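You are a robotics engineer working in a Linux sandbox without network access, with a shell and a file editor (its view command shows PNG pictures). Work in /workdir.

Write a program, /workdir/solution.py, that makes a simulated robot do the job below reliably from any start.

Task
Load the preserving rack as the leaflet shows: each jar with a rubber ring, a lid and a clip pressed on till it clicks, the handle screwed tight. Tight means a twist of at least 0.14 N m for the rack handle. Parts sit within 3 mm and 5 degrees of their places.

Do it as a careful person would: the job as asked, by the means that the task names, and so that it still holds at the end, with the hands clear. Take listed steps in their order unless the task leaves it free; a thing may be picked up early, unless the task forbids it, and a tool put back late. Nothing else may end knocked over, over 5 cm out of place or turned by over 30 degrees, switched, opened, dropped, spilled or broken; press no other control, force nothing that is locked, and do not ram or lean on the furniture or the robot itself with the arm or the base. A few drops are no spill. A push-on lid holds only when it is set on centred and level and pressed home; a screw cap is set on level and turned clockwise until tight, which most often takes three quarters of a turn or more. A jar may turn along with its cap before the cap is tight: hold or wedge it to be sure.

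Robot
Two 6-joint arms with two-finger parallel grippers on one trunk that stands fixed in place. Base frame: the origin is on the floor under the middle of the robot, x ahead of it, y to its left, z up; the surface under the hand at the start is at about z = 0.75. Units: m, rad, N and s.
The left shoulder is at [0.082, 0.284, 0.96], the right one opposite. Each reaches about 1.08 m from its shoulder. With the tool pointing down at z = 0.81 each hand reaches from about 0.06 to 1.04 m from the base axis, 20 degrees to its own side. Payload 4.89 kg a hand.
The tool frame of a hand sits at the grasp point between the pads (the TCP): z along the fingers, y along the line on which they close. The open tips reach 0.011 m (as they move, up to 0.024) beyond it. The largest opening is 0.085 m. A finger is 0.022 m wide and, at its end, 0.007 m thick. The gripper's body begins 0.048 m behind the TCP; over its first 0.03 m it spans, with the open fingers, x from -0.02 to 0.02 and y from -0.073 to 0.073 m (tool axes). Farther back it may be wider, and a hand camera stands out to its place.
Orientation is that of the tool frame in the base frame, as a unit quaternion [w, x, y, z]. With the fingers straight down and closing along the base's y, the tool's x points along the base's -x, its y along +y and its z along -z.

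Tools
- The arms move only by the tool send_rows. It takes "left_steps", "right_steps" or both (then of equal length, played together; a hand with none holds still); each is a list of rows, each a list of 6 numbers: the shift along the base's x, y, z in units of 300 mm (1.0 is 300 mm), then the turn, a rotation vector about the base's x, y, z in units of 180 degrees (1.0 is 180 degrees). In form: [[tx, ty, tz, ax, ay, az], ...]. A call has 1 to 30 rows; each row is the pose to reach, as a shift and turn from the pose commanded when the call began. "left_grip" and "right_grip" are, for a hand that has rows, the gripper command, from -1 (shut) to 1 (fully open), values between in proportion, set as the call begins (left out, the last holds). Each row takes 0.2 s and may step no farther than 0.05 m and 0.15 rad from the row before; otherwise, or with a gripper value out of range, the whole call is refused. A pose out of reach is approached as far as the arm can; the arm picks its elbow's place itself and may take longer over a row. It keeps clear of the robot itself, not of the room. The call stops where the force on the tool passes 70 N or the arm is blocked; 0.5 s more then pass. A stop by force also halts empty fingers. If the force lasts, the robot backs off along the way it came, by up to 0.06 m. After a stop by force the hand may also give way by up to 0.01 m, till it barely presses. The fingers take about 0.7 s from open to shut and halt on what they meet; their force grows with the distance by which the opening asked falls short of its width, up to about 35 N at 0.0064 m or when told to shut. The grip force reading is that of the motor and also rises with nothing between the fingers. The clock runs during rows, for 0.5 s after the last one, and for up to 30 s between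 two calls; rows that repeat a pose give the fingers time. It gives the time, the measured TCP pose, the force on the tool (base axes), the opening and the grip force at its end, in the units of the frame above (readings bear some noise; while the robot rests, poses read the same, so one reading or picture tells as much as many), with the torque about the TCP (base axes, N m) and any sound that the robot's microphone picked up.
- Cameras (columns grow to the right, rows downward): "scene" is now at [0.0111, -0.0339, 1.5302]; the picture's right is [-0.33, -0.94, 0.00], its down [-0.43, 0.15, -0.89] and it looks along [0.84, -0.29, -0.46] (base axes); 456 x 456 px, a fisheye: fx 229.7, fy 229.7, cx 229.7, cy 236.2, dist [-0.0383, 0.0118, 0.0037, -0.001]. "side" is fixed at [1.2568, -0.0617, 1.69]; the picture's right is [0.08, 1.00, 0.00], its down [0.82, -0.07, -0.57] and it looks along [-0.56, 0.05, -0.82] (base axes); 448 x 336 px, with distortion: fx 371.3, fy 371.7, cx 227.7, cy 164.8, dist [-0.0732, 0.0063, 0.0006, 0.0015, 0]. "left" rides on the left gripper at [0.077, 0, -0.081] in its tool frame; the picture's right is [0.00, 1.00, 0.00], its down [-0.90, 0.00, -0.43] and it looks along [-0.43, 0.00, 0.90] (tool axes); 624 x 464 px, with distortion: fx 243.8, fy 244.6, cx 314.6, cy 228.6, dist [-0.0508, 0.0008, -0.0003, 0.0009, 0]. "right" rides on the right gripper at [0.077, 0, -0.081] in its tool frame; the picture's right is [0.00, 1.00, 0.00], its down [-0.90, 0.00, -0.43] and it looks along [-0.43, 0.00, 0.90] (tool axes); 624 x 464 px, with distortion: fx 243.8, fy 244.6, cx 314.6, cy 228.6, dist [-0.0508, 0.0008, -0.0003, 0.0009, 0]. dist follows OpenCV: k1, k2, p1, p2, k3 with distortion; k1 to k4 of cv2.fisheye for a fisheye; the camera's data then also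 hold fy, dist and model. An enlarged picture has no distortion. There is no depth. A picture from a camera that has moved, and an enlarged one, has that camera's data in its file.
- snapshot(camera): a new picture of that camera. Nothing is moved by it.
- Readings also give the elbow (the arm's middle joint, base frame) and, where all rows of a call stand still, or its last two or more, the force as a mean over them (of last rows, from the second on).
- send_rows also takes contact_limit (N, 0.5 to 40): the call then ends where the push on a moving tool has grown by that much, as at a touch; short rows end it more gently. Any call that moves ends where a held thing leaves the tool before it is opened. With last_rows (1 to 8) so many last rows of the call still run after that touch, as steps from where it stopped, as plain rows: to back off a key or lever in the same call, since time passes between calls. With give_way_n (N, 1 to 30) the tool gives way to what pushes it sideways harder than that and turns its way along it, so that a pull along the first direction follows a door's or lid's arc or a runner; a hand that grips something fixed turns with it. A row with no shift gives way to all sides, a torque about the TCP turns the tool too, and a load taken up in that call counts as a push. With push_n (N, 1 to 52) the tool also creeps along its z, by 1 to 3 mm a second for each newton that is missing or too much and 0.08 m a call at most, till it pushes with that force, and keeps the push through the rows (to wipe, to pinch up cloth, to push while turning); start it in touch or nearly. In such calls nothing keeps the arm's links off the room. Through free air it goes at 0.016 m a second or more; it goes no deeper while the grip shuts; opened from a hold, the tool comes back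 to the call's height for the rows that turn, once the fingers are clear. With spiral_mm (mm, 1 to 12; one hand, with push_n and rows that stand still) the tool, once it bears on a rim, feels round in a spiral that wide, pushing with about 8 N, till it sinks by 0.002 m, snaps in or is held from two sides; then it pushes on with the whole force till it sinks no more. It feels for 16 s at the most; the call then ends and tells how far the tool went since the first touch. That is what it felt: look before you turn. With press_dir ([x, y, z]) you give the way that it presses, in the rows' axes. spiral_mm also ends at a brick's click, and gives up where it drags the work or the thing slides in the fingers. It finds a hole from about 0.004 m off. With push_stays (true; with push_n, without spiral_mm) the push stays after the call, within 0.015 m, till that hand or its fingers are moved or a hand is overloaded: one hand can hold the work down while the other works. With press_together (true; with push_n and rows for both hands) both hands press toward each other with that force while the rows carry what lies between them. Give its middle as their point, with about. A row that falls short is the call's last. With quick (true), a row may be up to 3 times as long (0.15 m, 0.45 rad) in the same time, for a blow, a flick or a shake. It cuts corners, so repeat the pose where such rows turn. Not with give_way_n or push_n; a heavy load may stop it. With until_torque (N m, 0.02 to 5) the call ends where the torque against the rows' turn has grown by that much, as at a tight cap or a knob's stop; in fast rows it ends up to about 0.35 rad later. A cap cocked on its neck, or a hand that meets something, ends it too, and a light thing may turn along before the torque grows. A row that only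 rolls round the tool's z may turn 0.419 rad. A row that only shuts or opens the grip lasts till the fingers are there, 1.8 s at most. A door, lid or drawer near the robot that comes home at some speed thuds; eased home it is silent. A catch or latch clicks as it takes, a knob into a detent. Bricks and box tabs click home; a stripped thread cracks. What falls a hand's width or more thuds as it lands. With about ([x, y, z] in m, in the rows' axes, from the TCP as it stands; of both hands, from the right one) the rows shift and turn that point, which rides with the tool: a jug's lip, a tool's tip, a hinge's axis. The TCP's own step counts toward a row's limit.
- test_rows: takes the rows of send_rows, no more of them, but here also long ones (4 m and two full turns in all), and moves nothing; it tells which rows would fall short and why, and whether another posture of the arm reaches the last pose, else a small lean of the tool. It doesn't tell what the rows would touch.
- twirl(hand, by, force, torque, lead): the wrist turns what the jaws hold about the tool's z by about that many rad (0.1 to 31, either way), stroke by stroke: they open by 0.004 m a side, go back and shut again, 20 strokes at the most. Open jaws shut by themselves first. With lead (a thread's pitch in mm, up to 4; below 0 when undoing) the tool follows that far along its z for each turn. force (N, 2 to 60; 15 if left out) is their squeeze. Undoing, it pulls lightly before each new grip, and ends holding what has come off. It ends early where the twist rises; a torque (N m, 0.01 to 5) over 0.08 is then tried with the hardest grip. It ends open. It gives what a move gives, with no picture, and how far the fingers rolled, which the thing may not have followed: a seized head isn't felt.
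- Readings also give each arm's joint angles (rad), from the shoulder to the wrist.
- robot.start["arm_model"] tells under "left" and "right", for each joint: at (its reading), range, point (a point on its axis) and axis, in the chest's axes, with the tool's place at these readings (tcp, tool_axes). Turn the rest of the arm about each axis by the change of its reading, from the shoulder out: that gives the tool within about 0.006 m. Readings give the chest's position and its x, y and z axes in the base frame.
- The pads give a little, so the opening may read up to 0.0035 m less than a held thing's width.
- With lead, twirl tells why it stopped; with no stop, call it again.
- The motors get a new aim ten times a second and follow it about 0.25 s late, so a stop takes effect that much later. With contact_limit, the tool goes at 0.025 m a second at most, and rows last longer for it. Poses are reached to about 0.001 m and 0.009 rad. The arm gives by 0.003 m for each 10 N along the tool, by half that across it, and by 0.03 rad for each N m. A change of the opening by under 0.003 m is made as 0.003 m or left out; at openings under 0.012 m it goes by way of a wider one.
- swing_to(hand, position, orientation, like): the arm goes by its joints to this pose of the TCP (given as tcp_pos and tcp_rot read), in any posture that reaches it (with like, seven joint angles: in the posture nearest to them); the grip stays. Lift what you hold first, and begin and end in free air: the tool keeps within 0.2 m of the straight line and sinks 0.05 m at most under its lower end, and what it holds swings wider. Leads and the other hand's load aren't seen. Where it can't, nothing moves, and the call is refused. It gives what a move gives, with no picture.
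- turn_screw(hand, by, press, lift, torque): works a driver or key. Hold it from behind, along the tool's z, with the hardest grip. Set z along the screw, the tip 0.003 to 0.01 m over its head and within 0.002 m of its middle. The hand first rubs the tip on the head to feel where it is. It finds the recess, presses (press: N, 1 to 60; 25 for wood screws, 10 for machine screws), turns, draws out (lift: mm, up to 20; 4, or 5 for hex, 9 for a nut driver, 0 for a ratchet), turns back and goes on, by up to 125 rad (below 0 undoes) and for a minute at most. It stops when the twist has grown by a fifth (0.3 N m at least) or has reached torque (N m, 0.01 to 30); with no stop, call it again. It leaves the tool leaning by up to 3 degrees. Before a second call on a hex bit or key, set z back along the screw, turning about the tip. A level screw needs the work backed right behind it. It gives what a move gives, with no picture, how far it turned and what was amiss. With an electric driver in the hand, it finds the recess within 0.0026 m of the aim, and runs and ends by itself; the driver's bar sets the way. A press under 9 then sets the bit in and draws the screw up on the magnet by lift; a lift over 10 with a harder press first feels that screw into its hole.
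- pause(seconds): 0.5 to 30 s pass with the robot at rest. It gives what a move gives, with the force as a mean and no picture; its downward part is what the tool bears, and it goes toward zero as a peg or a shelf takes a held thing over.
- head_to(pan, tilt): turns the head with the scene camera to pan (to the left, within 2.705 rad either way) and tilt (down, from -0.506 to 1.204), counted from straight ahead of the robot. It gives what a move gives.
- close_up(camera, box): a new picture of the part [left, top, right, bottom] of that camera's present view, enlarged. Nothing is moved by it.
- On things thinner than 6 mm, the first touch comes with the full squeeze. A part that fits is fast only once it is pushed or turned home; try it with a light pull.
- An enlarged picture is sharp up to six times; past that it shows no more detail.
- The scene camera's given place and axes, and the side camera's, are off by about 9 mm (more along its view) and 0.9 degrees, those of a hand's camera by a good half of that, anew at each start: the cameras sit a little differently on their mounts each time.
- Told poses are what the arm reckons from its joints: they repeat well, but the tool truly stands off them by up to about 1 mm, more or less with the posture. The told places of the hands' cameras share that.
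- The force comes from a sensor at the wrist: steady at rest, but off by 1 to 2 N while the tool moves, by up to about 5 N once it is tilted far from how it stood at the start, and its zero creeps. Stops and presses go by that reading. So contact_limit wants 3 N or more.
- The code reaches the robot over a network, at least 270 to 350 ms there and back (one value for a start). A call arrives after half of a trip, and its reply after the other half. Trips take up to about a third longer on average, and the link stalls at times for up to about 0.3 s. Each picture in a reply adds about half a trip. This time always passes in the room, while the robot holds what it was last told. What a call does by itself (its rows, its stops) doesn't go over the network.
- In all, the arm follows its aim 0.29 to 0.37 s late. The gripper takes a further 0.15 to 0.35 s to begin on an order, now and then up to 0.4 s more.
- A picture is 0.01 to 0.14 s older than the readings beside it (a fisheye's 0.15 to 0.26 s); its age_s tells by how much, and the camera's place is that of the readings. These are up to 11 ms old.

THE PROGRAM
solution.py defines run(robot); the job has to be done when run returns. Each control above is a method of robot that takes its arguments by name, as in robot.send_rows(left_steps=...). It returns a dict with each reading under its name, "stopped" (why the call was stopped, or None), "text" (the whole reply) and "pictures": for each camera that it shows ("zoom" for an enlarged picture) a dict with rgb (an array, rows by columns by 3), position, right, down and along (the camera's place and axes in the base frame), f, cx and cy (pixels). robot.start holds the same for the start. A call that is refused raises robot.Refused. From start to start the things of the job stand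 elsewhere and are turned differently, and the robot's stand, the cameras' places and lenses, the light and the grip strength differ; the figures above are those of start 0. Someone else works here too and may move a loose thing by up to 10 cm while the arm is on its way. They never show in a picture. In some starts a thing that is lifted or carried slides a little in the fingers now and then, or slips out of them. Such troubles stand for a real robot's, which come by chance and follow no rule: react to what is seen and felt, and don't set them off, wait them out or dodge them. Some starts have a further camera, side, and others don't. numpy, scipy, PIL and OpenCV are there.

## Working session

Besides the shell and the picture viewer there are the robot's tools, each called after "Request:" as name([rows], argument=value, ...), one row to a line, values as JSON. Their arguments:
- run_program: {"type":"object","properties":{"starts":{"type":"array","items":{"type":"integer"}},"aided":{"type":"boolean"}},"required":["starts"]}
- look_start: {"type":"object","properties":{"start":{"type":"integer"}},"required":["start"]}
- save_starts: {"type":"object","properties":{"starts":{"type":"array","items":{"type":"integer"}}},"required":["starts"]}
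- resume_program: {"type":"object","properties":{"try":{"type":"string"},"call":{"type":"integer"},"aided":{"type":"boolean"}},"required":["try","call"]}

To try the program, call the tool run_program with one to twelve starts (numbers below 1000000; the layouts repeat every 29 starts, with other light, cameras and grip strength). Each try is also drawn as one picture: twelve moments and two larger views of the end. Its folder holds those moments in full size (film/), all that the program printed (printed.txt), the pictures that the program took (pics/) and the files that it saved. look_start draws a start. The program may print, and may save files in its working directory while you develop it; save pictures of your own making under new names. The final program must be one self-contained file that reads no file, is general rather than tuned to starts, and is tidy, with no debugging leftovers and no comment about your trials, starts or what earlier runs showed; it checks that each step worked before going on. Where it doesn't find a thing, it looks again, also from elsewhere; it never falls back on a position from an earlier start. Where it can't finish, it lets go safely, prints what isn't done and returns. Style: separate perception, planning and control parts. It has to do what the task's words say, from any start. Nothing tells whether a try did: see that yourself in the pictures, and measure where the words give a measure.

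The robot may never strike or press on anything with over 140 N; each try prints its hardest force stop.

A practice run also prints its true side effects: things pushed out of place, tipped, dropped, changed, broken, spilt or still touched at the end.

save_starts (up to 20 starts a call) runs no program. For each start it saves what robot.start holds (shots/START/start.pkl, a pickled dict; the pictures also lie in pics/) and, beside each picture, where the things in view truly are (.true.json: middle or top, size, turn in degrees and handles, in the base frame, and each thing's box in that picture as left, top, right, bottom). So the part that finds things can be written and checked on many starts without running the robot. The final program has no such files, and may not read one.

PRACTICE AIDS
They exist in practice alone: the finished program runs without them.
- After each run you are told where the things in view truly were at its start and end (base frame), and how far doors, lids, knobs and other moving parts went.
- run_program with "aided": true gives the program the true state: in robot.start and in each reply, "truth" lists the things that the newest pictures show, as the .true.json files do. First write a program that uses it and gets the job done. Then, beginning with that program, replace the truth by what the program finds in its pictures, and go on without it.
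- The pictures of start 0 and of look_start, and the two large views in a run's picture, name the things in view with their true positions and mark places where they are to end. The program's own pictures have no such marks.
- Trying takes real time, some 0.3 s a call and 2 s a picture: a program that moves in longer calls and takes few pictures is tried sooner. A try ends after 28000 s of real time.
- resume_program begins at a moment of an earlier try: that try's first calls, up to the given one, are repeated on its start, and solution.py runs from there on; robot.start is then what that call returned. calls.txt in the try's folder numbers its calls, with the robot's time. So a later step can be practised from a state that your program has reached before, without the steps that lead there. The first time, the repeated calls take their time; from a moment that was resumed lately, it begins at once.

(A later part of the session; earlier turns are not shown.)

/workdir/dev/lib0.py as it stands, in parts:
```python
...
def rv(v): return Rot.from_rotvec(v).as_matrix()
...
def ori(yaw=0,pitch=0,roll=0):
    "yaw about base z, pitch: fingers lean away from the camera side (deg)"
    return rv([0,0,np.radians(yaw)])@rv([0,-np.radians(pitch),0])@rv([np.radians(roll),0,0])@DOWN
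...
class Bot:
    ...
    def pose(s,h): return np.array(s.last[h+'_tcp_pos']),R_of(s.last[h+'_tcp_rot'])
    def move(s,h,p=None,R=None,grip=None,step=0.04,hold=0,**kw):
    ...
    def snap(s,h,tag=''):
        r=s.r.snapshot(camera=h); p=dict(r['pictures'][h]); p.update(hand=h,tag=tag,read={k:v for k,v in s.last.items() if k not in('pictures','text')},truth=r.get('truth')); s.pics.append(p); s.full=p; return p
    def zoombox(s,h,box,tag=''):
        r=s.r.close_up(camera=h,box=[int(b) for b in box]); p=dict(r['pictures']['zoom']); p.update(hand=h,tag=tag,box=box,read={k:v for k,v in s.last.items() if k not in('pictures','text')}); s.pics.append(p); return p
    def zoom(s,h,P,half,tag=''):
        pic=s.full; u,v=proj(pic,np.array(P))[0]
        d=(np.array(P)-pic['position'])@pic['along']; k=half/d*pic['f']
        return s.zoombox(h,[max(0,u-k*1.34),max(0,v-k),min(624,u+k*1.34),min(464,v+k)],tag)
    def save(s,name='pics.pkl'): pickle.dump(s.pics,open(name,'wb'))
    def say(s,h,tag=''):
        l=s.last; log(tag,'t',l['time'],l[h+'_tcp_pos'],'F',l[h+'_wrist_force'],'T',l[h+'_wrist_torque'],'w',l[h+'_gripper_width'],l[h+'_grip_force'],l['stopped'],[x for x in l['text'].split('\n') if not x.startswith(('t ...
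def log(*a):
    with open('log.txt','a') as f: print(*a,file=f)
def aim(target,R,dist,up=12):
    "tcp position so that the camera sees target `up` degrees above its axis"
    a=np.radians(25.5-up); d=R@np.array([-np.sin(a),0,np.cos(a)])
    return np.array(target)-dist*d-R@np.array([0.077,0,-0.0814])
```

View /workdir/dev/a.png

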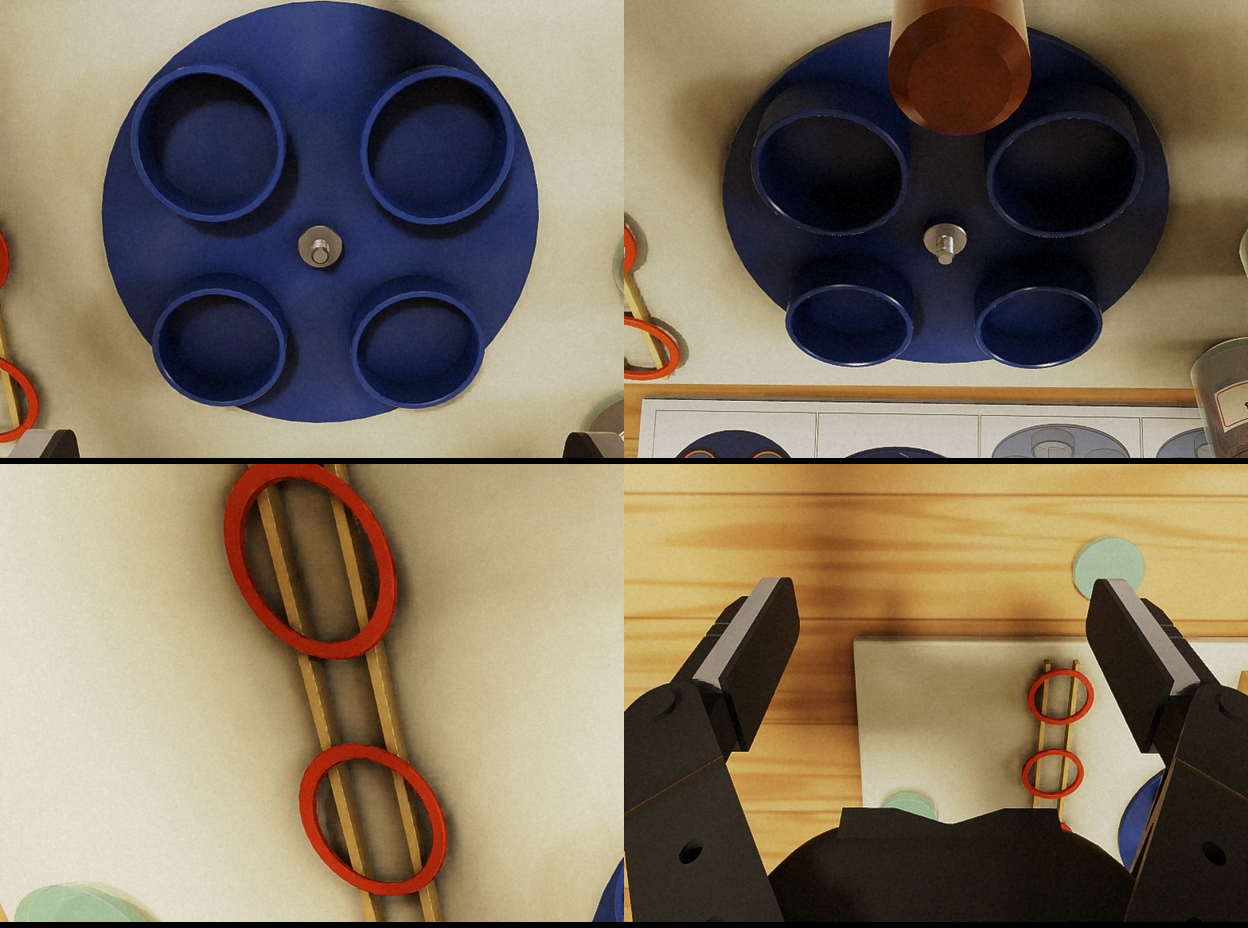

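```bash
cd /workdir; cat > dev/fit0.py <<'E'
from lib0 import *
np.set_printoptions(suppress=True,linewidth=170)
a=np.radians(25.5); MOUNT=np.array([[0,1,0],[-np.cos(a),0,-np.sin(a)],[-np.sin(a),0,np.cos(a)]]).T
CAM=np.array([0.077,0,-0.0814])
class V:
    def __init__(s,p,src='cam'):
        s.p=p; C=np.stack([p['right'],p['down'],p['along']],1); u,_,vt=np.linalg.svd(C); s.Rt=u@vt@MOUNT.T
        s.tcp=p['position']-s.Rt@CAM if src=='cam' else np.array(p['read'][p['hand']+'_tcp_pos'])
        s.img=cv2.GaussianBlur(p['rgb'].astype(np.float32),(0,0),0.7); s.setcal(np.zeros(6))
    def setcal(s,c): s.pos=s.tcp+s.Rt@(CAM+c[:3]); s.R=s.Rt@rv(c[3:6])@MOUNT
    def proj(s,P):
        q=dict(s.p); q.update(position=s.pos,right=s.R[:,0],down=s.R[:,1],along=s.R[:,2]); return proj(q,P)
    def ray(s,uv):
        p=s.p; uv=np.atleast_2d(uv); d=np.c_[(uv[:,0]-p['cx'])/p['f'],(uv[:,1]-p['cy'])/p['f'],np.ones(len(uv))]@s.R.T; return d/np.linalg.norm(d,axis=1)[:,None]
    def onz(s,uv,z): d=s.ray(uv); return s.pos+d*((z-s.pos[2])/d[:,2:])
def circle(c,r,n=60,R=np.eye(3)):
    a=np.arange(n)*2*np.pi/n; o=np.c_[np.cos(a),np.sin(a),0*a]@R.T; t=np.c_[-np.sin(a),np.cos(a),0*a]@R.T
    return np.array(c)+r*o,t,o
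def line(a,b,n=12):
    a,b=np.array(a,float),np.array(b,float); s=(np.arange(n)+.5)/n; t=(b-a)/np.linalg.norm(b-a); return a+s[:,None]*(b-a),np.tile(t,(n,1))
def search(v,P,T,rng,thr=2.5):
    uv=v.proj(P); t=v.proj(P+T*1e-4)-uv; t/=np.linalg.norm(t,axis=1)[:,None]+1e-12; n=np.c_[-t[:,1],t[:,0]]
    s=np.arange(-rng-1.5,rng+1.51,0.5); prof=0
    for k in(-1.5,0,1.5):
        m=(uv[:,None]+s[None,:,None]*n[:,None]+k*t[:,None]).astype(np.float32)
        prof=prof+cv2.remap(v.img,m[...,0],m[...,1],cv2.INTER_CUBIC,borderMode=cv2.BORDER_REPLICATE)/3
    g=np.linalg.norm(prof[:,2:]-prof[:,:-2],axis=2); s=s[1:-1]
    pk=(g[:,1:-1]>=g[:,:-2])&(g[:,1:-1]>g[:,2:])&(g[:,1:-1]>thr); sc=np.sqrt(g[:,1:-1])*pk*np.exp(-0.5*(s[1:-1]/(rng*0.6))**2)
    k=sc.argmax(1)+1; i=np.arange(len(P)); den=g[i,k-1]-2*g[i,k]+g[i,k+1]
    off=s[k]+0.5*0.5*(g[i,k-1]-g[i,k+1])/np.minimum(den,-1e-6)
    H,W=v.img.shape[:2]; ok=(sc.max(1)>0)&(uv[:,0]>3)&(uv[:,0]<W-4)&(uv[:,1]>3)&(uv[:,1]<H-4)
    return uv+off[:,None]*n,n,ok
def fit(views,model,x,scale,rngs,prior=None,free=None):
    "model(x,i,view)->P,T,valid (it may set the view's calibration)"
    x=np.array(x,float); scale=np.array(scale,float); free=np.arange(len(x)) if free is None else np.array(free); x00=x.copy()
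    for rng in rngs:
        obs=[]
        for i,v in enumerate(views):
            P,T,ok=model(x,i,v); q,n,ok2=search(v,P,T,rng); obs.append((q,n,ok&ok2))
        def res(x):
            out=[]
            for i,(v,(q,n,ok)) in enumerate(zip(views,obs)):
                P=model(x,i,v)[0][ok]; out.append(np.sum((v.proj(P)-q[ok])*n[ok],1) if ok.any() else [])
            return np.concatenate(out)
        r=res(x); J=np.stack([(res(x+np.eye(len(x))[k]*scale[k]*1e-3)-r)/1e-3 for k in free],1); d=np.zeros(len(free))
        for it in range(8):
            e=r+J@d; w=1/(1+(e/max(0.3,rng*0.25))**2); pw=np.full(len(free),1e-3) if prior is None else np.array(prior)[free]
            Hs=J.T@(J*w[:,None])+np.diag(pw); d=-np.linalg.solve(Hs,J.T@(w*r)+pw*((x-x00)/scale)[free])
        x[free]+=d*scale[free]
    r=res(x); return x,r,np.sqrt(np.diag(np.linalg.inv(Hs)))*0.3*scale[free]
def draw(views,model,x,out,cols=3,sc=1):
    ims=[]
    for i,v in enumerate(views):
        P,T,ok=model(x,i,v); im=cv2.resize(v.p['rgb'],None,fx=sc,fy=sc,interpolation=cv2.INTER_CUBIC)
        for u in v.proj(P[ok]): cv2.circle(im,(int((u[0]+.5)*sc*16-8),int((u[1]+.5)*sc*16-8)),16,(0,255,0),-1,cv2.LINE_AA,4)
        ims.append(im)
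    sheet(ims,out,cols)
def sheet(ims,out,cols):
    h=max(i.shape[0] for i in ims); w=max(i.shape[1] for i in ims); W=np.zeros((h*((len(ims)+cols-1)//cols),w*cols,3),np.uint8)
    for k,i in enumerate(ims): W[k//cols*h:k//cols*h+i.shape[0],k%cols*w:k%cols*w+i.shape[1]]=i
    cv2.imwrite(out,W[...,::-1])
E
cat > dev/cal2.py <<'E'
import sys; sys.path.insert(0,'dev')
from fit0 import *
# x: cal(6), cx,cy,z0,yaw, R, thick, d, ri, ro, hw, rb, hb, ring dx,dy,dz, ring ro, ri
def mk(ring):
  def model(x,i,v):
    v.setcal(x[:6]); cx,cy,z0,yaw,R,th,d,ri,ro,hw,rb,hb=x[6:18]; Ps=[];Ts=[];Ok=[]
    if v.p['tag']=='ring':
        for k in(0,1):
            c=ring+[0.08*k,0,0]+x[18:21]
            P,T,o=circle(c,x[21]); Ps.append(P);Ts.append(T);Ok.append(np.sum(o*(v.pos-P),1)<-0.01)
            P,T,o=circle(c,x[22]); Ps.append(P);Ts.append(T);Ok.append(np.sum(o*(v.pos-P),1)>0.01)
    else:
        P,T,o=circle([cx,cy,z0+th],R,160); Ps.append(P);Ts.append(T);Ok.append(np.sum(o*(v.pos-P),1)<0.005)
        P,T,o=circle([cx,cy,z0],R,160); Ps.append(P);Ts.append(T);Ok.append(np.sum(o*(v.pos-P),1)>0.02)
        for k in range(4):
            a=yaw+np.pi/4+k*np.pi/2; c=[cx+d*2**.5*np.cos(a),cy+d*2**.5*np.sin(a),z0+hw]
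            P,T,o=circle(c,ro,40); Ps.append(P);Ts.append(T);Ok.append(np.sum(o*(v.pos-P),1)<0)
            P,T,o=circle(c,ri,40); Ps.append(P);Ts.append(T);Ok.append(np.sum(o*(v.pos-P),1)>0)
        P,T,o=circle([cx,cy,z0+hb],rb,30); Ps.append(P);Ts.append(T);Ok.append(np.ones(30,bool))
    return np.concatenate(Ps),np.concatenate(Ts),np.concatenate(Ok)
  return model
def boss(v):
    f=v.img; blue=((f[...,2]>f[...,0]*1.25+3)|(f.max(2)<45)).astype(np.uint8)
    blue=cv2.morphologyEx(blue,cv2.MORPH_CLOSE,np.ones((5,5)))
    n,l,st,ce=cv2.connectedComponentsWithStats(1-blue)
    k=[k for k in range(1,n) if 300<st[k,4]<4000 and np.hypot(*(ce[k]-[312,229]))<70]
    return ce[k[0]] if k else None
if __name__=='__main__':
  for s,y0 in((0,-.2),(3,-.25),(13,-.25),(14,-.25),(23,-.2),(26,-.2)):
    pics=pickle.load(open(f'runs/007_start{s}/pics.pkl','rb')); ring=np.array([0.675,y0,0.772]); model=mk(ring)
    for h in('right','left'):
      for src in('cam','tcp'):
        views=[V(p,src) for p in pics if p['hand']==h and p['tag'] in('rack','ring')]
        B=[(v,boss(v)) for v in views if v.p['tag']=='rack']; B=[(v,b) for v,b in B if b is not None]
        from scipy.optimize import least_squares
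        def r0(y):
            o=[]
            for v,b in B: v.setcal(y[:6]); o.append(v.proj(np.r_[y[6:8],0.775])[0]-b)
            return np.r_[np.concatenate(o),y[:3]/0.004*2,y[3:6]/0.007*2]
        y=least_squares(r0,np.r_[np.zeros(6),0.82,y0+0.168],x_scale=0.001,loss='soft_l1').x
        x=np.r_[y[:8],0.762,0,0.095,0.004,0.046,0.028,0.031,0.024,0.009,0.009,0,0,0,0.027,0.0215]
        sc=np.r_[[.001]*3,[.002]*3,[.001]*3,.01,[.001]*13]
        x,r,sd=fit(views,model,x,sc,[10,8,6,5,4,3,2,2])
        print(s,h[0],src,(x[:3]*1000).round(2),np.degrees(x[3:6]).round(3),'rack',((x[6:9]-ring*[1,1,0])*1000).round(2),np.degrees(x[9]).round(2),(x[10:]*1000).round(1),np.median(np.abs(r)).round(2))
        np.save(f'runs/007_start{s}/cal_{h}_{src}.npy',x)
        if s==0 and h=='right' and src=='cam': draw(views[:6],model,x,'dev/a.png',3); print(sd*1000)
E
python3 dev/cal2.py
```

```text
0 r cam [-3.94 -2.37 -1.17] [ 0.019  0.193 -0.371] rack [154.84 169.41 754.91] 0.02 [96.4 17.8 46.1 28.2 30.8 32.9  9.8 18.5 -0.2 -0.8 -0.  26.9 22.2] 0.4
[0.03586199 0.0295735  0.0545928  0.07731459 0.10506531 0.14793192 0.00712943 0.00664795 0.08720782 0.17891604 0.0249246  0.11727452 0.00944525 0.01046205 0.01020741
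 0.09143904 0.01126971 0.09640663 0.03050411 0.03108973 0.03664101 0.01252557 0.01176987]
0 r tcp [-3.83 -2.18 -0.96] [ 0.063  0.154 -0.386] rack [155.38 169.5  750.34] 0.05 [94.9 22.3 46.1 28.2 30.8 37.3  9.8 22.9  0.3 -0.9 -0.2 26.9 22.2] 0.4
0 l cam [ 1.41  0.73 -4.54] [0.095 0.435 0.288] rack [155.25 169.96 761.42] -0.02 [99.8  4.6 46.1 28.2 30.8 25.6  9.9 11.2  0.   0.   0.  27.  21.5] 0.25
0 l tcp [ 0.58  1.49 -3.82] [0.209 0.561 0.34 ] rack [154.85 169.92 761.36] -0.05 [99.6  3.8 46.  28.1 30.7 25.   9.8 10.5  0.   0.   0.  27.  21.5] 0.33
3 r cam [-2.3   0.31  3.66] [-0.184 -0.144 -0.35 ] rack [154.7  170.2  751.47] 0.02 [92.7 15.2 46.1 28.2 30.8 36.1  9.9 21.7 -0.5 -0.1 -0.4 26.9 22.2] 0.3
3 r tcp [-2.61  0.37  4.31] [-0.187 -0.12  -0.322] rack [155.34 169.7  749.17] -0.02 [91.9 26.2 46.1 28.1 30.8 38.2  9.9 23.8  0.2 -0.6 -0.8 26.9 22.1] 0.42
3 l cam [ 2.19 -2.22 -6.85] [-0.283 -0.021  0.277] rack [156.55 170.1  763.82] 0.12 [99.8  4.2 46.1 28.3 30.7 25.3  9.9 10.7  0.   0.   0.  27.  21.5] 0.31
3 l tcp [ 2.12 -3.21 -8.1 ] [-0.369  0.027 -0.05 ] rack [156.11 170.36 763.26] 0.46 [100.2   4.4  46.3  28.3  30.9  25.5   9.9  10.9   0.    0.    0.   27.   21.5] 0.32
13 r cam [ 3.36 -3.42 -5.43] [-0.26  -0.823  0.446] rack [154.93 169.48 762.65] -0.44 [99.2  4.3 45.8 28.  30.6 25.2  9.8 10.9 -2.5  0.8 -1.2 28.2 20.3] 0.36
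13 r tcp [ 3.14 -5.61 -6.11] [-0.4   -0.738 -0.332] rack [155.18 169.96 762.29] 0.32 [99.6  3.9 45.9 28.  30.7 25.1  9.8 10.8 -2.4 -4.4 -0.7 25.4 22.7] 0.35
13 l cam [ 0.54 -7.39  6.37] [-0.184  0.025 -0.504] rack [154.59 170.26 757.25] -0.08 [92.1 10.  45.7 28.  30.5 30.7  9.7 16.3  0.   0.   0.  27.  21.5] 0.35
13 l tcp [ 1.36 -8.34  4.41] [-0.35  -0.009 -0.479] rack [154.76 169.85 756.39] -0.12 [92.9 10.1 46.1 28.3 30.8 30.8  9.8 16.3  0.   0.   0.  27.  21.5] 0.34
14 r cam [ 0.56  3.85 -5.  ] [-0.204 -0.055  0.243] rack [154.35 170.89 765.8 ] -0.02 [99.8 -0.1 46.  28.1 30.8 21.2  9.9  6.8 -0.8  0.8 -0.8 26.9 22.1] 0.29
14 r tcp [ 0.63  3.08 -5.23] [-0.299 -0.089  0.185] rack [154.84 170.36 766.02] 0.03 [99.9  0.1 46.1 28.1 30.9 21.3  9.9  7.  -0.2  0.1 -0.4 26.9 22.2] 0.33
14 l cam [-0.99 -0.47 -8.54] [ 0.001 -0.162  0.071] rack [155.85 170.06 763.31] -0.02 [99.6  4.5 46.  28.1 30.7 25.4  9.8 11.2  0.   0.   0.  27.  21.5] 0.25
14 l tcp [-0.65 -0.47 -8.37] [ 0.02  -0.25  -0.019] rack [155.67 170.34 763.23] 0.07 [99.5  4.6 46.  28.2 30.7 25.5  9.9 10.9  0.   0.   0.  27.  21.5] 0.27
23 r cam [-1.37 -5.66 -4.77] [-0.345  0.169 -0.193] rack [156.31 169.91 762.8 ] 0.18 [100.    4.1  46.2  28.2  30.8  25.2   9.9  10.8   0.    0.8  -0.1  28.8  20.4] 0.39
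23 r tcp [-1.84 -5.52 -1.36] [-0.368  0.088 -0.129] rack [155.57 170.56 762.23] 0.11 [98.9  5.1 45.7 28.  30.5 25.7  9.8 11.4  1.3 -0.2 -2.3 27.5 21.4] 0.39
23 l cam [1.4  1.62 1.02] [-0.213 -0.602 -0.042] rack [155.04 169.72 757.36] -0.11 [93.6 10.2 46.4 28.3 31.  31.  10.  16.5  0.   0.   0.  27.  21.5] 0.38
23 l tcp [1.12 0.92 0.36] [-0.258 -0.514 -0.394] rack [155.18 169.64 757.41] 0.24 [93.9 16.3 46.4 28.3 31.  30.7 10.  16.1  0.   0.   0.  27.  21.5] 0.41
26 r cam [ 1.8  -0.36 -1.73] [-0.319 -0.167  0.235] rack [155.65 169.93 766.7 ] -0.03 [100.   -0.4  46.1  28.2  30.8  20.9   9.8   6.5   0.3  -0.2  -0.3  26.9  22.2] 0.3
26 r tcp [ 1.66 -0.07 -1.58] [-0.285 -0.157  0.218] rack [155.25 169.65 766.83] -0.03 [100.   -0.5  46.1  28.2  30.8  20.8   9.8   6.4  -0.   -0.5  -0.2  26.9  22.2] 0.32
26 l cam [-3.6  -0.78 11.42] [ 0.013 -0.026 -0.108] rack [155.68 170.31 756.94] -0.11 [92.1 12.1 46.1 28.1 28.  31.9  9.9 17.8  0.   0.   0.  27.  21.5] 0.31
26 l tcp [-3.89 -0.41 11.25] [ 0.027  0.045 -0.039] rack [155.72 170.64 756.65] -0.05 [92.2 12.2 45.  29.5 29.4 31.5  9.9 17.5  0.   0.   0.  27.  21.5] 0.66
```

```bash
cd /workdir; cat > dev/cal3.py <<'E'
import sys; sys.path.insert(0,'dev')
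from cal2 import *
from scipy.optimize import least_squares
out={}
for s,y0 in((0,-.2),(3,-.25),(13,-.25),(14,-.25),(23,-.2),(26,-.2)):
    pics=pickle.load(open(f'runs/007_start{s}/pics.pkl','rb')); ring=np.array([0.675,y0,0.772]); model=mk(ring)
    for h in('right','left'):
      for src in('cam','tcp'):
        views=[V(p,src) for p in pics if p['hand']==h and p['tag'] in('rack',)]
        x=np.load(f'runs/007_start{s}/cal_{h}_{src}.npy')
        x[6:]=np.r_[0.83,y0+0.17,0.762,0,0.0998,0.0041,0.0461,0.0282,0.0308,0.0252,0.0099,0.0108,0,0,0,0.0269,0.0222]
        sc=np.r_[[.001]*3,[.002]*3,[.001]*3,.01,[.001]*13]
        x,r,sd=fit(views,model,x,sc,[8,6,5,4,3,2,2],free=range(10))
        print(s,h[0],src,(x[:3]*1000).round(2),np.degrees(x[3:6]).round(3),'rack',((x[6:9]-[0.83,y0+0.17,0.762])*1000).round(2),np.degrees(x[9]).round(2),np.median(np.abs(r)).round(2))
        out[s,h,src]=x[:6]
pickle.dump(out,open('dev/rackcal.pkl','wb'))
# back-project some hand-picked finger points
pics=pickle.load(open(f'runs/007_start0/pics.pkl','rb')); v=V([p for p in pics if p['tag']=='fingm'][0]); v.setcal(out[0,'right','cam'])
c=v.Rt.T@(v.pos-v.tcp)
for name,uv,ax,val in[('grey rear in',(720-624,687-464),0,0.011),('grey rear out',(693-624,680-464),0,0.011),('tip in',(781-624,578-464),0,0.011),('tip out',(763-624,578-464),0,0.011),('far corner',(800-624,625-464),0,-0.011),('ridge l',(844-624,808-464),2,-0.048),('ridge r',(1056-624,808-464),2,-0.048),('notch',(948-624,824-464),2,-0.048),('ridge l2',(839-624,836-464),2,-0.048)]:
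    d=v.Rt.T@v.ray(uv)[0]; print(name,((c+d*(val-c[ax])/d[ax])*1000).round(1))
E
python3 dev/cal3.py
```

```text
0 r cam [-4.02 -2.72 -1.19] [-0.026  0.181 -0.447] rack [-0.13 -0.62  0.78] 0.1 0.31
0 r tcp [-3.84 -3.36 -0.72] [-0.075  0.12  -0.692] rack [ 0.39 -0.46  0.6 ] 0.34 0.32
0 l cam [ 1.36  0.73 -4.43] [0.097 0.444 0.279] rack [ 0.26 -0.04 -0.27] -0.01 0.26
0 l tcp [ 0.93  1.49 -4.46] [0.209 0.534 0.34 ] rack [-0.13 -0.08 -0.78] -0.05 0.33
3 r cam [-2.07  0.23  3.92] [-0.201 -0.209 -0.359] rack [-0.27  0.17  0.5 ] 0.02 0.35
3 r tcp [-3.15 -0.57  4.34] [-0.276 -0.024 -0.626] rack [ 0.38 -0.31  0.09] 0.28 0.41
3 l cam [ 1.98 -2.22 -6.89] [-0.284  0.013  0.277] rack [1.53 0.11 1.88] 0.12 0.31
3 l tcp [ 1.64 -3.28 -7.14] [-0.375  0.051 -0.089] rack [1.   0.41 1.6 ] 0.5 0.33
13 r cam [ 3.95 -3.72 -7.12] [-0.283 -0.822  0.347] rack [-0.02 -0.5   0.67] -0.34 0.32
13 r tcp [ 3.69 -5.75 -6.74] [-0.4   -0.796 -0.408] rack [ 0.2  -0.03  0.29] 0.39 0.33
13 l cam [ 1.1  -7.24  4.2 ] [-0.202  0.068 -0.328] rack [-0.17  0.09  0.47] -0.24 0.31
13 l tcp [ 1.01 -8.21  4.44] [-0.339  0.054 -0.434] rack [-0.26 -0.2  -0.04] -0.17 0.3
14 r cam [ 1.07  3.35 -5.04] [-0.282 -0.143  0.177] rack [-0.66  0.91 -0.02] 0.03 0.31
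14 r tcp [ 0.91  1.27 -5.02] [-0.452 -0.133 -0.427] rack [-0.19  0.47  0.16] 0.62 0.32
14 l cam [-0.81 -0.42 -8.95] [ 0.005 -0.163  0.094] rack [0.92 0.03 1.44] -0.04 0.26
14 l tcp [-0.7  -0.39 -9.01] [ 0.027 -0.204  0.012] rack [0.74 0.31 1.36] 0.04 0.29
23 r cam [-1.71 -5.97 -4.41] [-0.349  0.206 -0.38 ] rack [ 1.28 -0.06  0.78] 0.37 0.35
23 r tcp [-1.6  -6.3  -3.67] [-0.412  0.188 -0.443] rack [0.68 0.62 0.49] 0.42 0.34
23 l cam [0.86 1.26 2.83] [-0.234 -0.607 -0.204] rack [ 0.04 -0.29  1.01] 0.05 0.33
23 l tcp [0.61 0.74 2.58] [-0.282 -0.555 -0.428] rack [ 0.12 -0.41  0.9 ] 0.28 0.36
26 r cam [ 2.4   0.17 -1.52] [-0.303 -0.306  0.489] rack [ 0.64 -0.08  0.73] -0.3 0.3
26 r tcp [ 1.81 -0.43 -1.59] [-0.353 -0.21   0.209] rack [ 0.21 -0.3   0.81] -0.03 0.31
26 l cam [-3.74 -0.79 11.66] [ 0.013 -0.015 -0.111] rack [0.77 0.26 1.89] -0.11 0.27
26 l tcp [-3.87 -0.62 11.86] [ 0.046  0.005 -0.221] rack [0.79 0.61 1.41] -0.0 0.34
grey rear in [ 11.  -42.9 -29.2]
grey rear out [ 11.  -48.8 -27.7]
tip in [ 11.  -43.9   6.1]
tip out [ 11.  -48.7   6.1]
far corner [-11.  -44.   12.8]
ridge l [  7.7 -16.  -48. ]
ridge r [  7.9  15.6 -48. ]
notch [  3.6  -0.4 -48. ]
ridge l2 [  0.1 -17.5 -48. ]
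```

```bash
cd /workdir; cat > dev/cal4.py <<'E'
import sys; sys.path.insert(0,'dev')
from fit0 import *
rc=pickle.load(open('dev/rackcal.pkl','rb'))
names='xa d1 d2 zr zt dy xt zt2 xp zp yp xp2 slope zs xs'.split()
G0=np.array([11,43.6,48.8,-27.5,10.8,42.6,11,7.5,7.8,-48,15.8,0,0,0,0])/1000
def fingers(g):
    xa,d1,d2,zr,zt,dy,xt,zt2,xp,zp,yp,xp2,sl,zs,xs=g; L=[]
    for s in(-1,1):
        L+=[line([xa,s*(d1+sl),zr+.002],[xa,s*d1,0.005],24),line([xa,s*(d2+sl),zr+.002],[xa,s*d2,0.005],24),line([xa,s*(d1+.0008),zr],[xa,s*(d2-.0008),zr],8),
            line([-0.005,s*dy,zt],[0.005,s*dy,zt],10),line([-xa+xs,s*(dy+sl),-0.02],[-xa+xs,s*dy,0.005],16),line([xt,s*(d1+.0005),zt2],[xt,s*(d2-.0008),zt2],8),
            line([xp,s*0.006,zp],[xp,s*(yp-.001),zp],12),line([xp-.0005,s*yp,zp],[xp-.006,s*(yp+xp2),zp],8)]
    return np.concatenate([l[0] for l in L]),np.concatenate([l[1] for l in L]),np.concatenate([np.full(len(l[0]),k%8) for k,l in enumerate(L)])
def field(v,sig):
    g=np.log(v.img.mean(2)+8); gx=cv2.Sobel(g,cv2.CV_32F,1,0)/8; gy=cv2.Sobel(g,cv2.CV_32F,0,1)/8
    m=gx*gx+gy*gy+0.04**2
    return cv2.GaussianBlur(np.dstack([(gx*gx-gy*gy)/m,2*gx*gy/m]),(0,0),sig)
def coarse(v,g):
    P,T,_=fingers(g); P=P[::2];T=T[::2]; Z=field(v,2.0); best=(-1,None)
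    W=v.tcp+P@v.Rt.T; v.setcal(np.zeros(6)); uv=v.proj(W); t=v.proj(W+T@v.Rt.T*1e-4)-uv; a=2*np.arctan2(t[:,0],-t[:,1]); dirs=np.c_[np.cos(a),np.sin(a)]
    r=np.arange(-15,15.1,0.75)/1000; D=np.stack(np.meshgrid(r,r,r),-1).reshape(-1,3)
    C=((P-CAM)@MOUNT).astype(np.float32)[None]-(D@MOUNT).astype(np.float32)[:,None]
    u=np.clip(C[...,0]/C[...,2]*v.p['f']+v.p['cx']+.5,0,Z.shape[1]-1).astype(int); w=np.clip(C[...,1]/C[...,2]*v.p['f']+v.p['cy']+.5,0,Z.shape[0]-1).astype(int)
    sc=np.einsum('dnk,nk->d',Z[w,u],dirs)/len(P); k=sc.argmax(); return D[k],sc[k]
if __name__=='__main__':
  views=[];own=[];keys=[];X=[]
  for s in(0,3,13,14,23,26):
    pics=pickle.load(open(f'runs/007_start{s}/pics.pkl','rb'))
    for h in('right','left'):
        vs=[V(p) for p in pics if p['hand']==h and p['tag'] in('fingm','fingz')]
        d,sc=coarse(vs[2],G0); print(s,h,(d*1000).round(1),round(sc,2),(rc[s,h,'cam'][:3]*1000).round(1))
        def m1(x,i,v):
            v.setcal(x); P,T,_=fingers(G0); return v.tcp+P@v.Rt.T,T@v.Rt.T,np.ones(len(P),bool)
        x,r,_=fit(vs[2:],m1,np.r_[d,0,0,0],[.001]*3+[.002]*3,[6,4,3],prior=[.01]*3+[.3]*3)
        views+=vs; own+=[len(keys)]*3; keys.append((s,h)); X.append(x)
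  n=len(keys); ng=len(G0)
  def model(x,i,v):
    v.setcal(x[ng+6*own[i]:ng+6*own[i]+6]); P,T,_=fingers(x[:ng]); return v.tcp+P@v.Rt.T,T@v.Rt.T,np.ones(len(P),bool)
  x=np.r_[G0,np.concatenate([rc[s,h,'cam'] for s,h in keys])]; xs=np.r_[G0,np.concatenate(X)]
  import fit0
  sc=np.r_[[.001]*ng,np.tile([.001]*3+[.002]*3,n)]
  free=[k for k in range(len(x)) if k>=ng or names[k] not in('zs','xt')]
  # start from the finger fit, pull weakly to it; then regauge against the rack calibrations
  x,r,sd=fit(views,model,xs,sc,[8,6,4,3,2],prior=np.r_[[.3]*ng,np.tile([.05]*3+[.05]*3,n)],free=free)
  print(dict(zip(names,(x[:ng]*1000).round(2))),np.median(np.abs(r)))
  E=[]
  for k,(s,h) in enumerate(keys):
    c=x[ng+6*k:ng+6*k+6]; e=c-rc[s,h,'cam']; E.append(np.r_[e[:3]*1000,np.degrees(e[3:])]); print(s,h[0],(c[:3]*1000).round(2),np.degrees(c[3:]).round(2),'diff',E[-1].round(2))
  print(np.mean(E,0).round(2),np.std(E,0).round(2))
  np.save('dev/fing.npy',x)
  draw(views[:3]+views[-3:],lambda x,i,v:model(x,i if i<3 else len(views)-6+i,v),x,'dev/a.png',3)
E
python3 dev/cal4.py
```

```text
0 right [-3.8 -1.5 -0.8] 0.45 [-4.  -2.7 -1.2]
0 left [ 0.8  0.8 -3.8] 0.49 [ 1.4  0.7 -4.4]
3 right [-3.8  0.8  4.5] 0.49 [-2.1  0.2  3.9]
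3 left [ 1.5 -2.2 -6.8] 0.5 [ 2.  -2.2 -6.9]
13 right [ 2.2 -3.8 -7.5] 0.56 [ 4.  -3.7 -7.1]
13 left [ 0.  -6.8  4.5] 0.52 [ 1.1 -7.2  4.2]
14 right [ 0.   3.8 -5.2] 0.52 [ 1.1  3.3 -5. ]
14 left [-2.2 -0.8 -9. ] 0.49 [-0.8 -0.4 -9. ]
23 right [-2.2 -4.5 -3.8] 0.53 [-1.7 -6.  -4.4]
23 left [-0.8  1.5  3. ] 0.56 [0.9 1.3 2.8]
26 right [ 1.5  0.  -1.5] 0.49 [ 2.4  0.2 -1.5]
26 left [-4.5 -0.8 12. ] 0.49 [-3.7 -0.8 11.7]
{'xa': np.float64(11.41), 'd1': np.float64(43.83), 'd2': np.float64(48.84), 'zr': np.float64(-26.92), 'zt': np.float64(10.16), 'dy': np.float64(42.2), 'xt': np.float64(11.0), 'zt2': np.float64(7.59), 'xp': np.float64(10.66), 'zp': np.float64(-48.82), 'yp': np.float64(15.32), 'xp2': np.float64(1.35), 'slope': np.float64(-0.06), 'zs': np.float64(0.0), 'xs': np.float64(1.3)} 0.16122242113490137
0 r [-4.18 -2.21 -0.74] [ 0.02  0.39 -0.32] diff [-0.17  0.5   0.45  0.04  0.21  0.13]
0 l [ 0.24  0.93 -4.35] [0.16 0.82 0.23] diff [-1.12  0.21  0.08  0.06  0.38 -0.05]
3 r [-2.9   0.39  4.21] [-0.15  0.12 -0.28] diff [-0.84  0.16  0.29  0.05  0.33  0.08]
3 l [ 1.35 -2.03 -6.58] [-0.29  0.29  0.35] diff [-0.64  0.19  0.31 -0.01  0.27  0.08]
13 r [ 3.49 -3.78 -6.66] [-0.21 -0.63  0.12] diff [-0.46 -0.06  0.46  0.08  0.2  -0.23]
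13 l [-0.11 -8.09  4.05] [-0.33  0.5  -0.53] diff [-1.21 -0.85 -0.16 -0.12  0.43 -0.2 ]
14 r [-0.13  3.54 -4.92] [-0.19  0.19  0.29] diff [-1.2   0.19  0.11  0.09  0.33  0.12]
14 l [-1.86 -0.28 -8.65] [0.05 0.19 0.09] diff [-1.05  0.15  0.31  0.04  0.35 -0.01]
23 r [-2.21 -5.41 -4.11] [-0.37  0.48 -0.09] diff [-0.49  0.57  0.3  -0.02  0.27  0.29]
23 l [0.08 1.21 3.17] [-0.26 -0.28 -0.17] diff [-0.78 -0.05  0.34 -0.02  0.33  0.04]
26 r [ 1.75 -0.18 -1.2 ] [-0.27 -0.11  0.13] diff [-0.65 -0.34  0.33  0.04  0.2  -0.36]
26 l [-4.51 -1.21 11.72] [-0.02  0.32 -0.32] diff [-0.77 -0.42  0.06 -0.03  0.33 -0.2 ]
[-0.78  0.02  0.24  0.02  0.3  -0.03] [0.31 0.38 0.17 0.06 0.07 0.18]
```

View /workdir/dev/a.png

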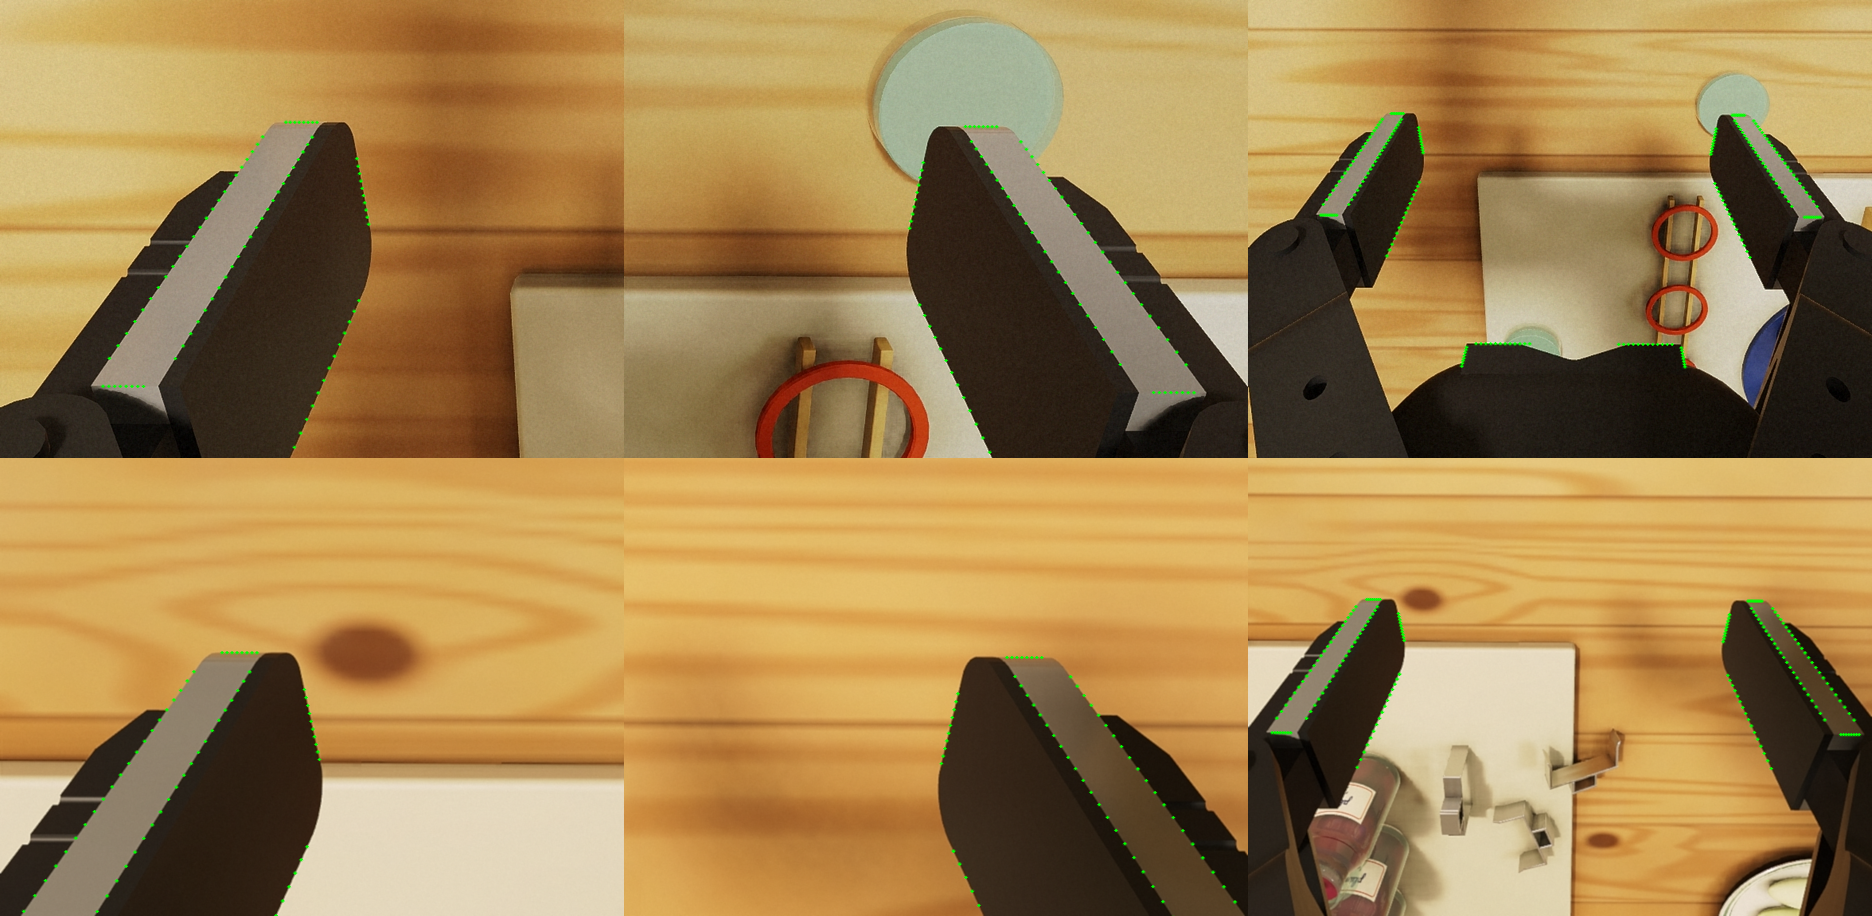

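```bash
cd /workdir; cat >> dev/lib0.py <<'E'
def tip(w): return 0.011-0.044+np.sqrt(0.0575**2-(0.037-(0.0854-w)/2)**2)
def truth(b,name,near):
    T=b.r.snapshot(camera='side')['truth']; T=T['things'] if isinstance(T,dict) else T
    T=[t for t in T if name in t['name']]; t=min(T,key=lambda t:np.linalg.norm(np.array(t['centre'])[:2]-near[:2])); log('truth',t['name'],t['centre'],t['yaw'],t['tilt'],t['foot_top_z']); return t
E
cat dev/lib0.py > solution.py; cat >> solution.py <<'E'
def fing(b,h):
    b.snap(h,'fing'); b.zoombox(h,[150,240,290,344],'fingz'); b.zoombox(h,[340,240,480,344],'fingz'); b.zoombox(h,[140,200,490,460],'fingm')
def run(robot):
    b=Bot(robot); L,R='left','right'; D=ori()
    b.move(L,[0.55,0.33,1.0],D); b.move(R,[0.5,-0.3,0.95],D,hold=2); fing(b,L); fing(b,R)
    # side views of the left gripper
    b.move(R,[0.55,0.05,1.1],ori(90,70),hold=2); b.snap(R,'side'); b.zoom(R,[0.52,0.33,1.1],0.15,'sidez')
    b.move(L,None,ori(-90),hold=2); b.snap(R,'side'); b.zoom(R,[0.55,0.33,1.1],0.15,'sidez')
    b.move(L,None,D)
    b.move(R,[0.5,-0.3,0.95],D)
    for w in (0.085,0.054,0.02):
        b.move(R,[0.5,-0.3,0.78],D,grip=w,hold=2); b.move(R,[0.5,-0.3,0.755],step=0.002,contact_limit=3); b.say(R,f'touch {w} {tip(w):.4f}')
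        b.move(R,[0.5,-0.3,0.80])
    # handle
    b.move(R,[0.6,-0.25,0.97],D,grip=0.085)
    for yaw,pitch in((50,25),(0,20),(-30,0)):
        Q=ori(yaw,pitch); p=aim([0.67,-0.03,0.84],Q,0.27,8); p[2]=max(p[2],0.97); b.move(R,p,Q,hold=2); b.snap(R); b.zoom(R,[0.67,-0.03,0.84],0.085,'handle')
    b.move(R,[0.6,-0.35,1.0],D)
    # jar
    J=np.array([0.755,0.135,0.835]); W=np.array([0.784,0.016,0.0])
    b.move(L,J+[0,0,0.1],D,hold=2); b.snap(L); b.zoom(L,J,0.05,'jar')
    b.move(L,J,D,step=0.02); b.say(L,'at jar'); b.move(L,grip=0.0,hold=5); b.say(L,'grip jar'); b.snap(L,'held'); b.zoom(L,J-[0,0,0.01],0.05,'jarheld')
    b.move(L,J+[0,0,0.05],hold=3); b.say(L,'lift')
    b.move(L,W+[0,0,0.885],D,hold=2); b.snap(L,'held')
    b.move(L,W+[0,0,0.83],D,step=0.004,contact_limit=5); b.say(L,'jar down'); b.move(L,grip=0.075,hold=4); b.say(L,'open')
    b.move(L,W+[0,0,0.92],D,hold=2); b.snap(L); b.zoom(L,W+[0,0,0.83],0.05,'jarwell'); truth(b,'jar',W)
    b.move(L,[0.55,0.35,1.0],D)
    # ring
    G=np.array([0.835,-0.2,0.7705]); z=0.7675+tip(0.054)
    b.move(R,[G[0],G[1],0.86],D,grip=0.064,hold=2); b.move(R,[G[0],G[1],z],D,step=0.02,hold=2); b.say(R,'at ring')
    for w in (0.058,0.054,0.051,0.048):
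        b.move(R,grip=w,hold=4); b.say(R,f'ring {w}'); b.snap(R); b.zoom(R,G,0.04,'ringgrip')
    b.move(R,[G[0],G[1],0.9],D,hold=2); b.say(R,'lift'); truth(b,'ring',G)
    b.move(R,W+[0,0,0.88],D,hold=2); b.snap(R); b.zoom(R,W+[0,0,0.85],0.04,'ringhover')
    b.move(R,W+[0,0,0.85],D,step=0.002,contact_limit=3); b.say(R,'ring down');  b.snap(R); b.zoom(R,W+[0,0,0.845],0.04,'ringdown')
    b.move(R,grip=0.066,hold=4); b.say(R,'open'); b.move(R,W+[0,0,0.92],D,hold=2); b.snap(R); b.zoom(R,W+[0,0,0.84],0.04,'ringon'); truth(b,'ring',W)
    # lid
    G=np.array([0.747,-0.358,0.768]); z=0.7655+tip(0.054)
    b.move(R,[G[0],G[1],0.92],D,grip=0.068); b.move(R,[G[0],G[1],0.85],D,hold=2); b.snap(R); b.zoom(R,G,0.04,'lid'); b.move(R,[G[0],G[1],z],D,step=0.02,hold=2); b.move(R,grip=0,hold=4); b.say(R,'lid grip')
    b.move(R,[G[0],G[1],0.9],D); b.move(R,W+[0,0,0.89],D,hold=2); b.snap(R); b.zoom(R,W+[0,0,0.865],0.04,'lidhover')
    b.move(R,W+[0,0,0.85],D,step=0.002,contact_limit=4); b.say(R,'lid down');  b.snap(R); b.zoom(R,W+[0,0,0.85],0.04,'liddown')
    b.move(R,grip=0.066,hold=4); b.say(R,'open'); b.move(R,W+[0,0,0.92],D,hold=2); b.snap(R); b.zoom(R,W+[0,0,0.85],0.04,'lidon'); truth(b,'lid',W)
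    b.move(R,[0.6,-0.35,1.0],D)
    # clip
    G=np.array([0.755,0.215,0.795]); Q=ori(-90); z=0.793+tip(0.02)
    b.move(L,[G[0],G[1],0.92],Q,grip=0.04,hold=2); b.snap(L); b.zoom(L,G-[0,0,0.012],0.04,'clip'); b.move(L,[G[0],G[1],z],Q,step=0.02,hold=2); b.move(L,grip=0,hold=4); b.say(L,'clip grip')
    b.snap(L); b.zoom(L,G-[0,0,0.012],0.04,'clipheld')
    b.move(L,[G[0],G[1],0.93],Q); b.move(L,W+[0,0,0.93],D,hold=2); b.snap(L); b.zoom(L,W+[0,0,0.875],0.04,'cliphover')
    b.move(L,W+[0,0,0.87],D,step=0.002,contact_limit=4); b.say(L,'clip down');  b.snap(L); b.zoom(L,W+[0,0,0.86],0.04,'clipdown')
    for k in range(14):
        p,_=b.pose(L); b.move(L,p-[0,0,0.003],D,hold=2); b.say(L,'press')
        if b.last['left_wrist_force'][2]>45: break
    b.snap(L); b.zoom(L,W+[0,0,0.86],0.04,'clipdown')
    b.move(L,grip=0.04,hold=4); b.say(L,'open'); b.move(L,W+[0,0,0.95],D,hold=2); b.snap(L); b.zoom(L,W+[0,0,0.85],0.04,'clipon'); truth(b,'clip',W); truth(b,'lid',W)
    b.save()
E
```

```text
(no output)
```

Request:
run_program(starts=[26], aided=true)

```text
start 26: the program ran to its end; ended at 194 s after 133 calls; force stops 0; side effects: none; picture: runs/008_start26/film.png
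truly, at the start (base frame, m): plum jar middle [0.66, -0.122, 0.804], turned -89.0 degrees; rubber ring middle [0.675, -0.2, 0.77], turned -90.0 degrees; glass lid middle [0.667, -0.302, 0.768], turned 110.0 degrees; plum jar middle [0.755, 0.135, 0.804], turned -90.0 degrees; rubber ring middle [0.755, -0.2, 0.77], turned -90.0 degrees; glass lid middle [0.747, -0.358, 0.768], turned -90.0 degrees; plum jar middle [0.835, 0.135, 0.804], turned -90.0 degrees; rubber ring middle [0.835, -0.2, 0.77], turned -90.0 degrees; glass lid middle [0.831, -0.352, 0.768], turned -166.0 degrees; plum jar middle [0.909, 0.125, 0.804], turned 172.0 degrees; rubber ring middle [0.915, -0.2, 0.77], turned -90.0 degrees; glass lid middle [0.931, -0.279, 0.768], turned 33.0 degrees; spring clip middle [0.583, 0.004, 0.757], turned 129.0 degrees; spring clip middle [0.755, 0.215, 0.782], turned 0.0 degrees; spring clip middle [0.737, 0.317, 0.767], turned 91.0 degrees; spring clip middle [0.813, 0.271, 0.769], turned -161.0 degrees
truly, at the end (base frame, m): plum jar middle [0.66, -0.122, 0.804], turned -89.0 degrees; rubber ring middle [0.675, -0.2, 0.77], turned -90.0 degrees; glass lid middle [0.667, -0.302, 0.768], turned 110.0 degrees; plum jar middle [0.785, 0.015, 0.809], turned -91.0 degrees; rubber ring middle [0.755, -0.2, 0.77], turned -90.0 degrees; glass lid middle [0.785, 0.015, 0.851], turned -91.0 degrees; plum jar middle [0.835, 0.135, 0.804], turned -90.0 degrees; rubber ring middle [0.835, -0.2, 0.77], turned -90.0 degrees; glass lid middle [0.831, -0.352, 0.768], turned -166.0 degrees; plum jar middle [0.909, 0.125, 0.804], turned 172.0 degrees; rubber ring middle [0.915, -0.2, 0.77], turned -90.0 degrees; glass lid middle [0.931, -0.279, 0.768], turned 33.0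 degrees; spring clip middle [0.583, 0.004, 0.757], turned 129.0 degrees; spring clip middle [0.785, 0.015, 0.853], turned 90.0 degrees; spring clip middle [0.737, 0.317, 0.767], turned 91.0 degrees; spring clip middle [0.813, 0.271, 0.769], turned -161.0 degrees
```

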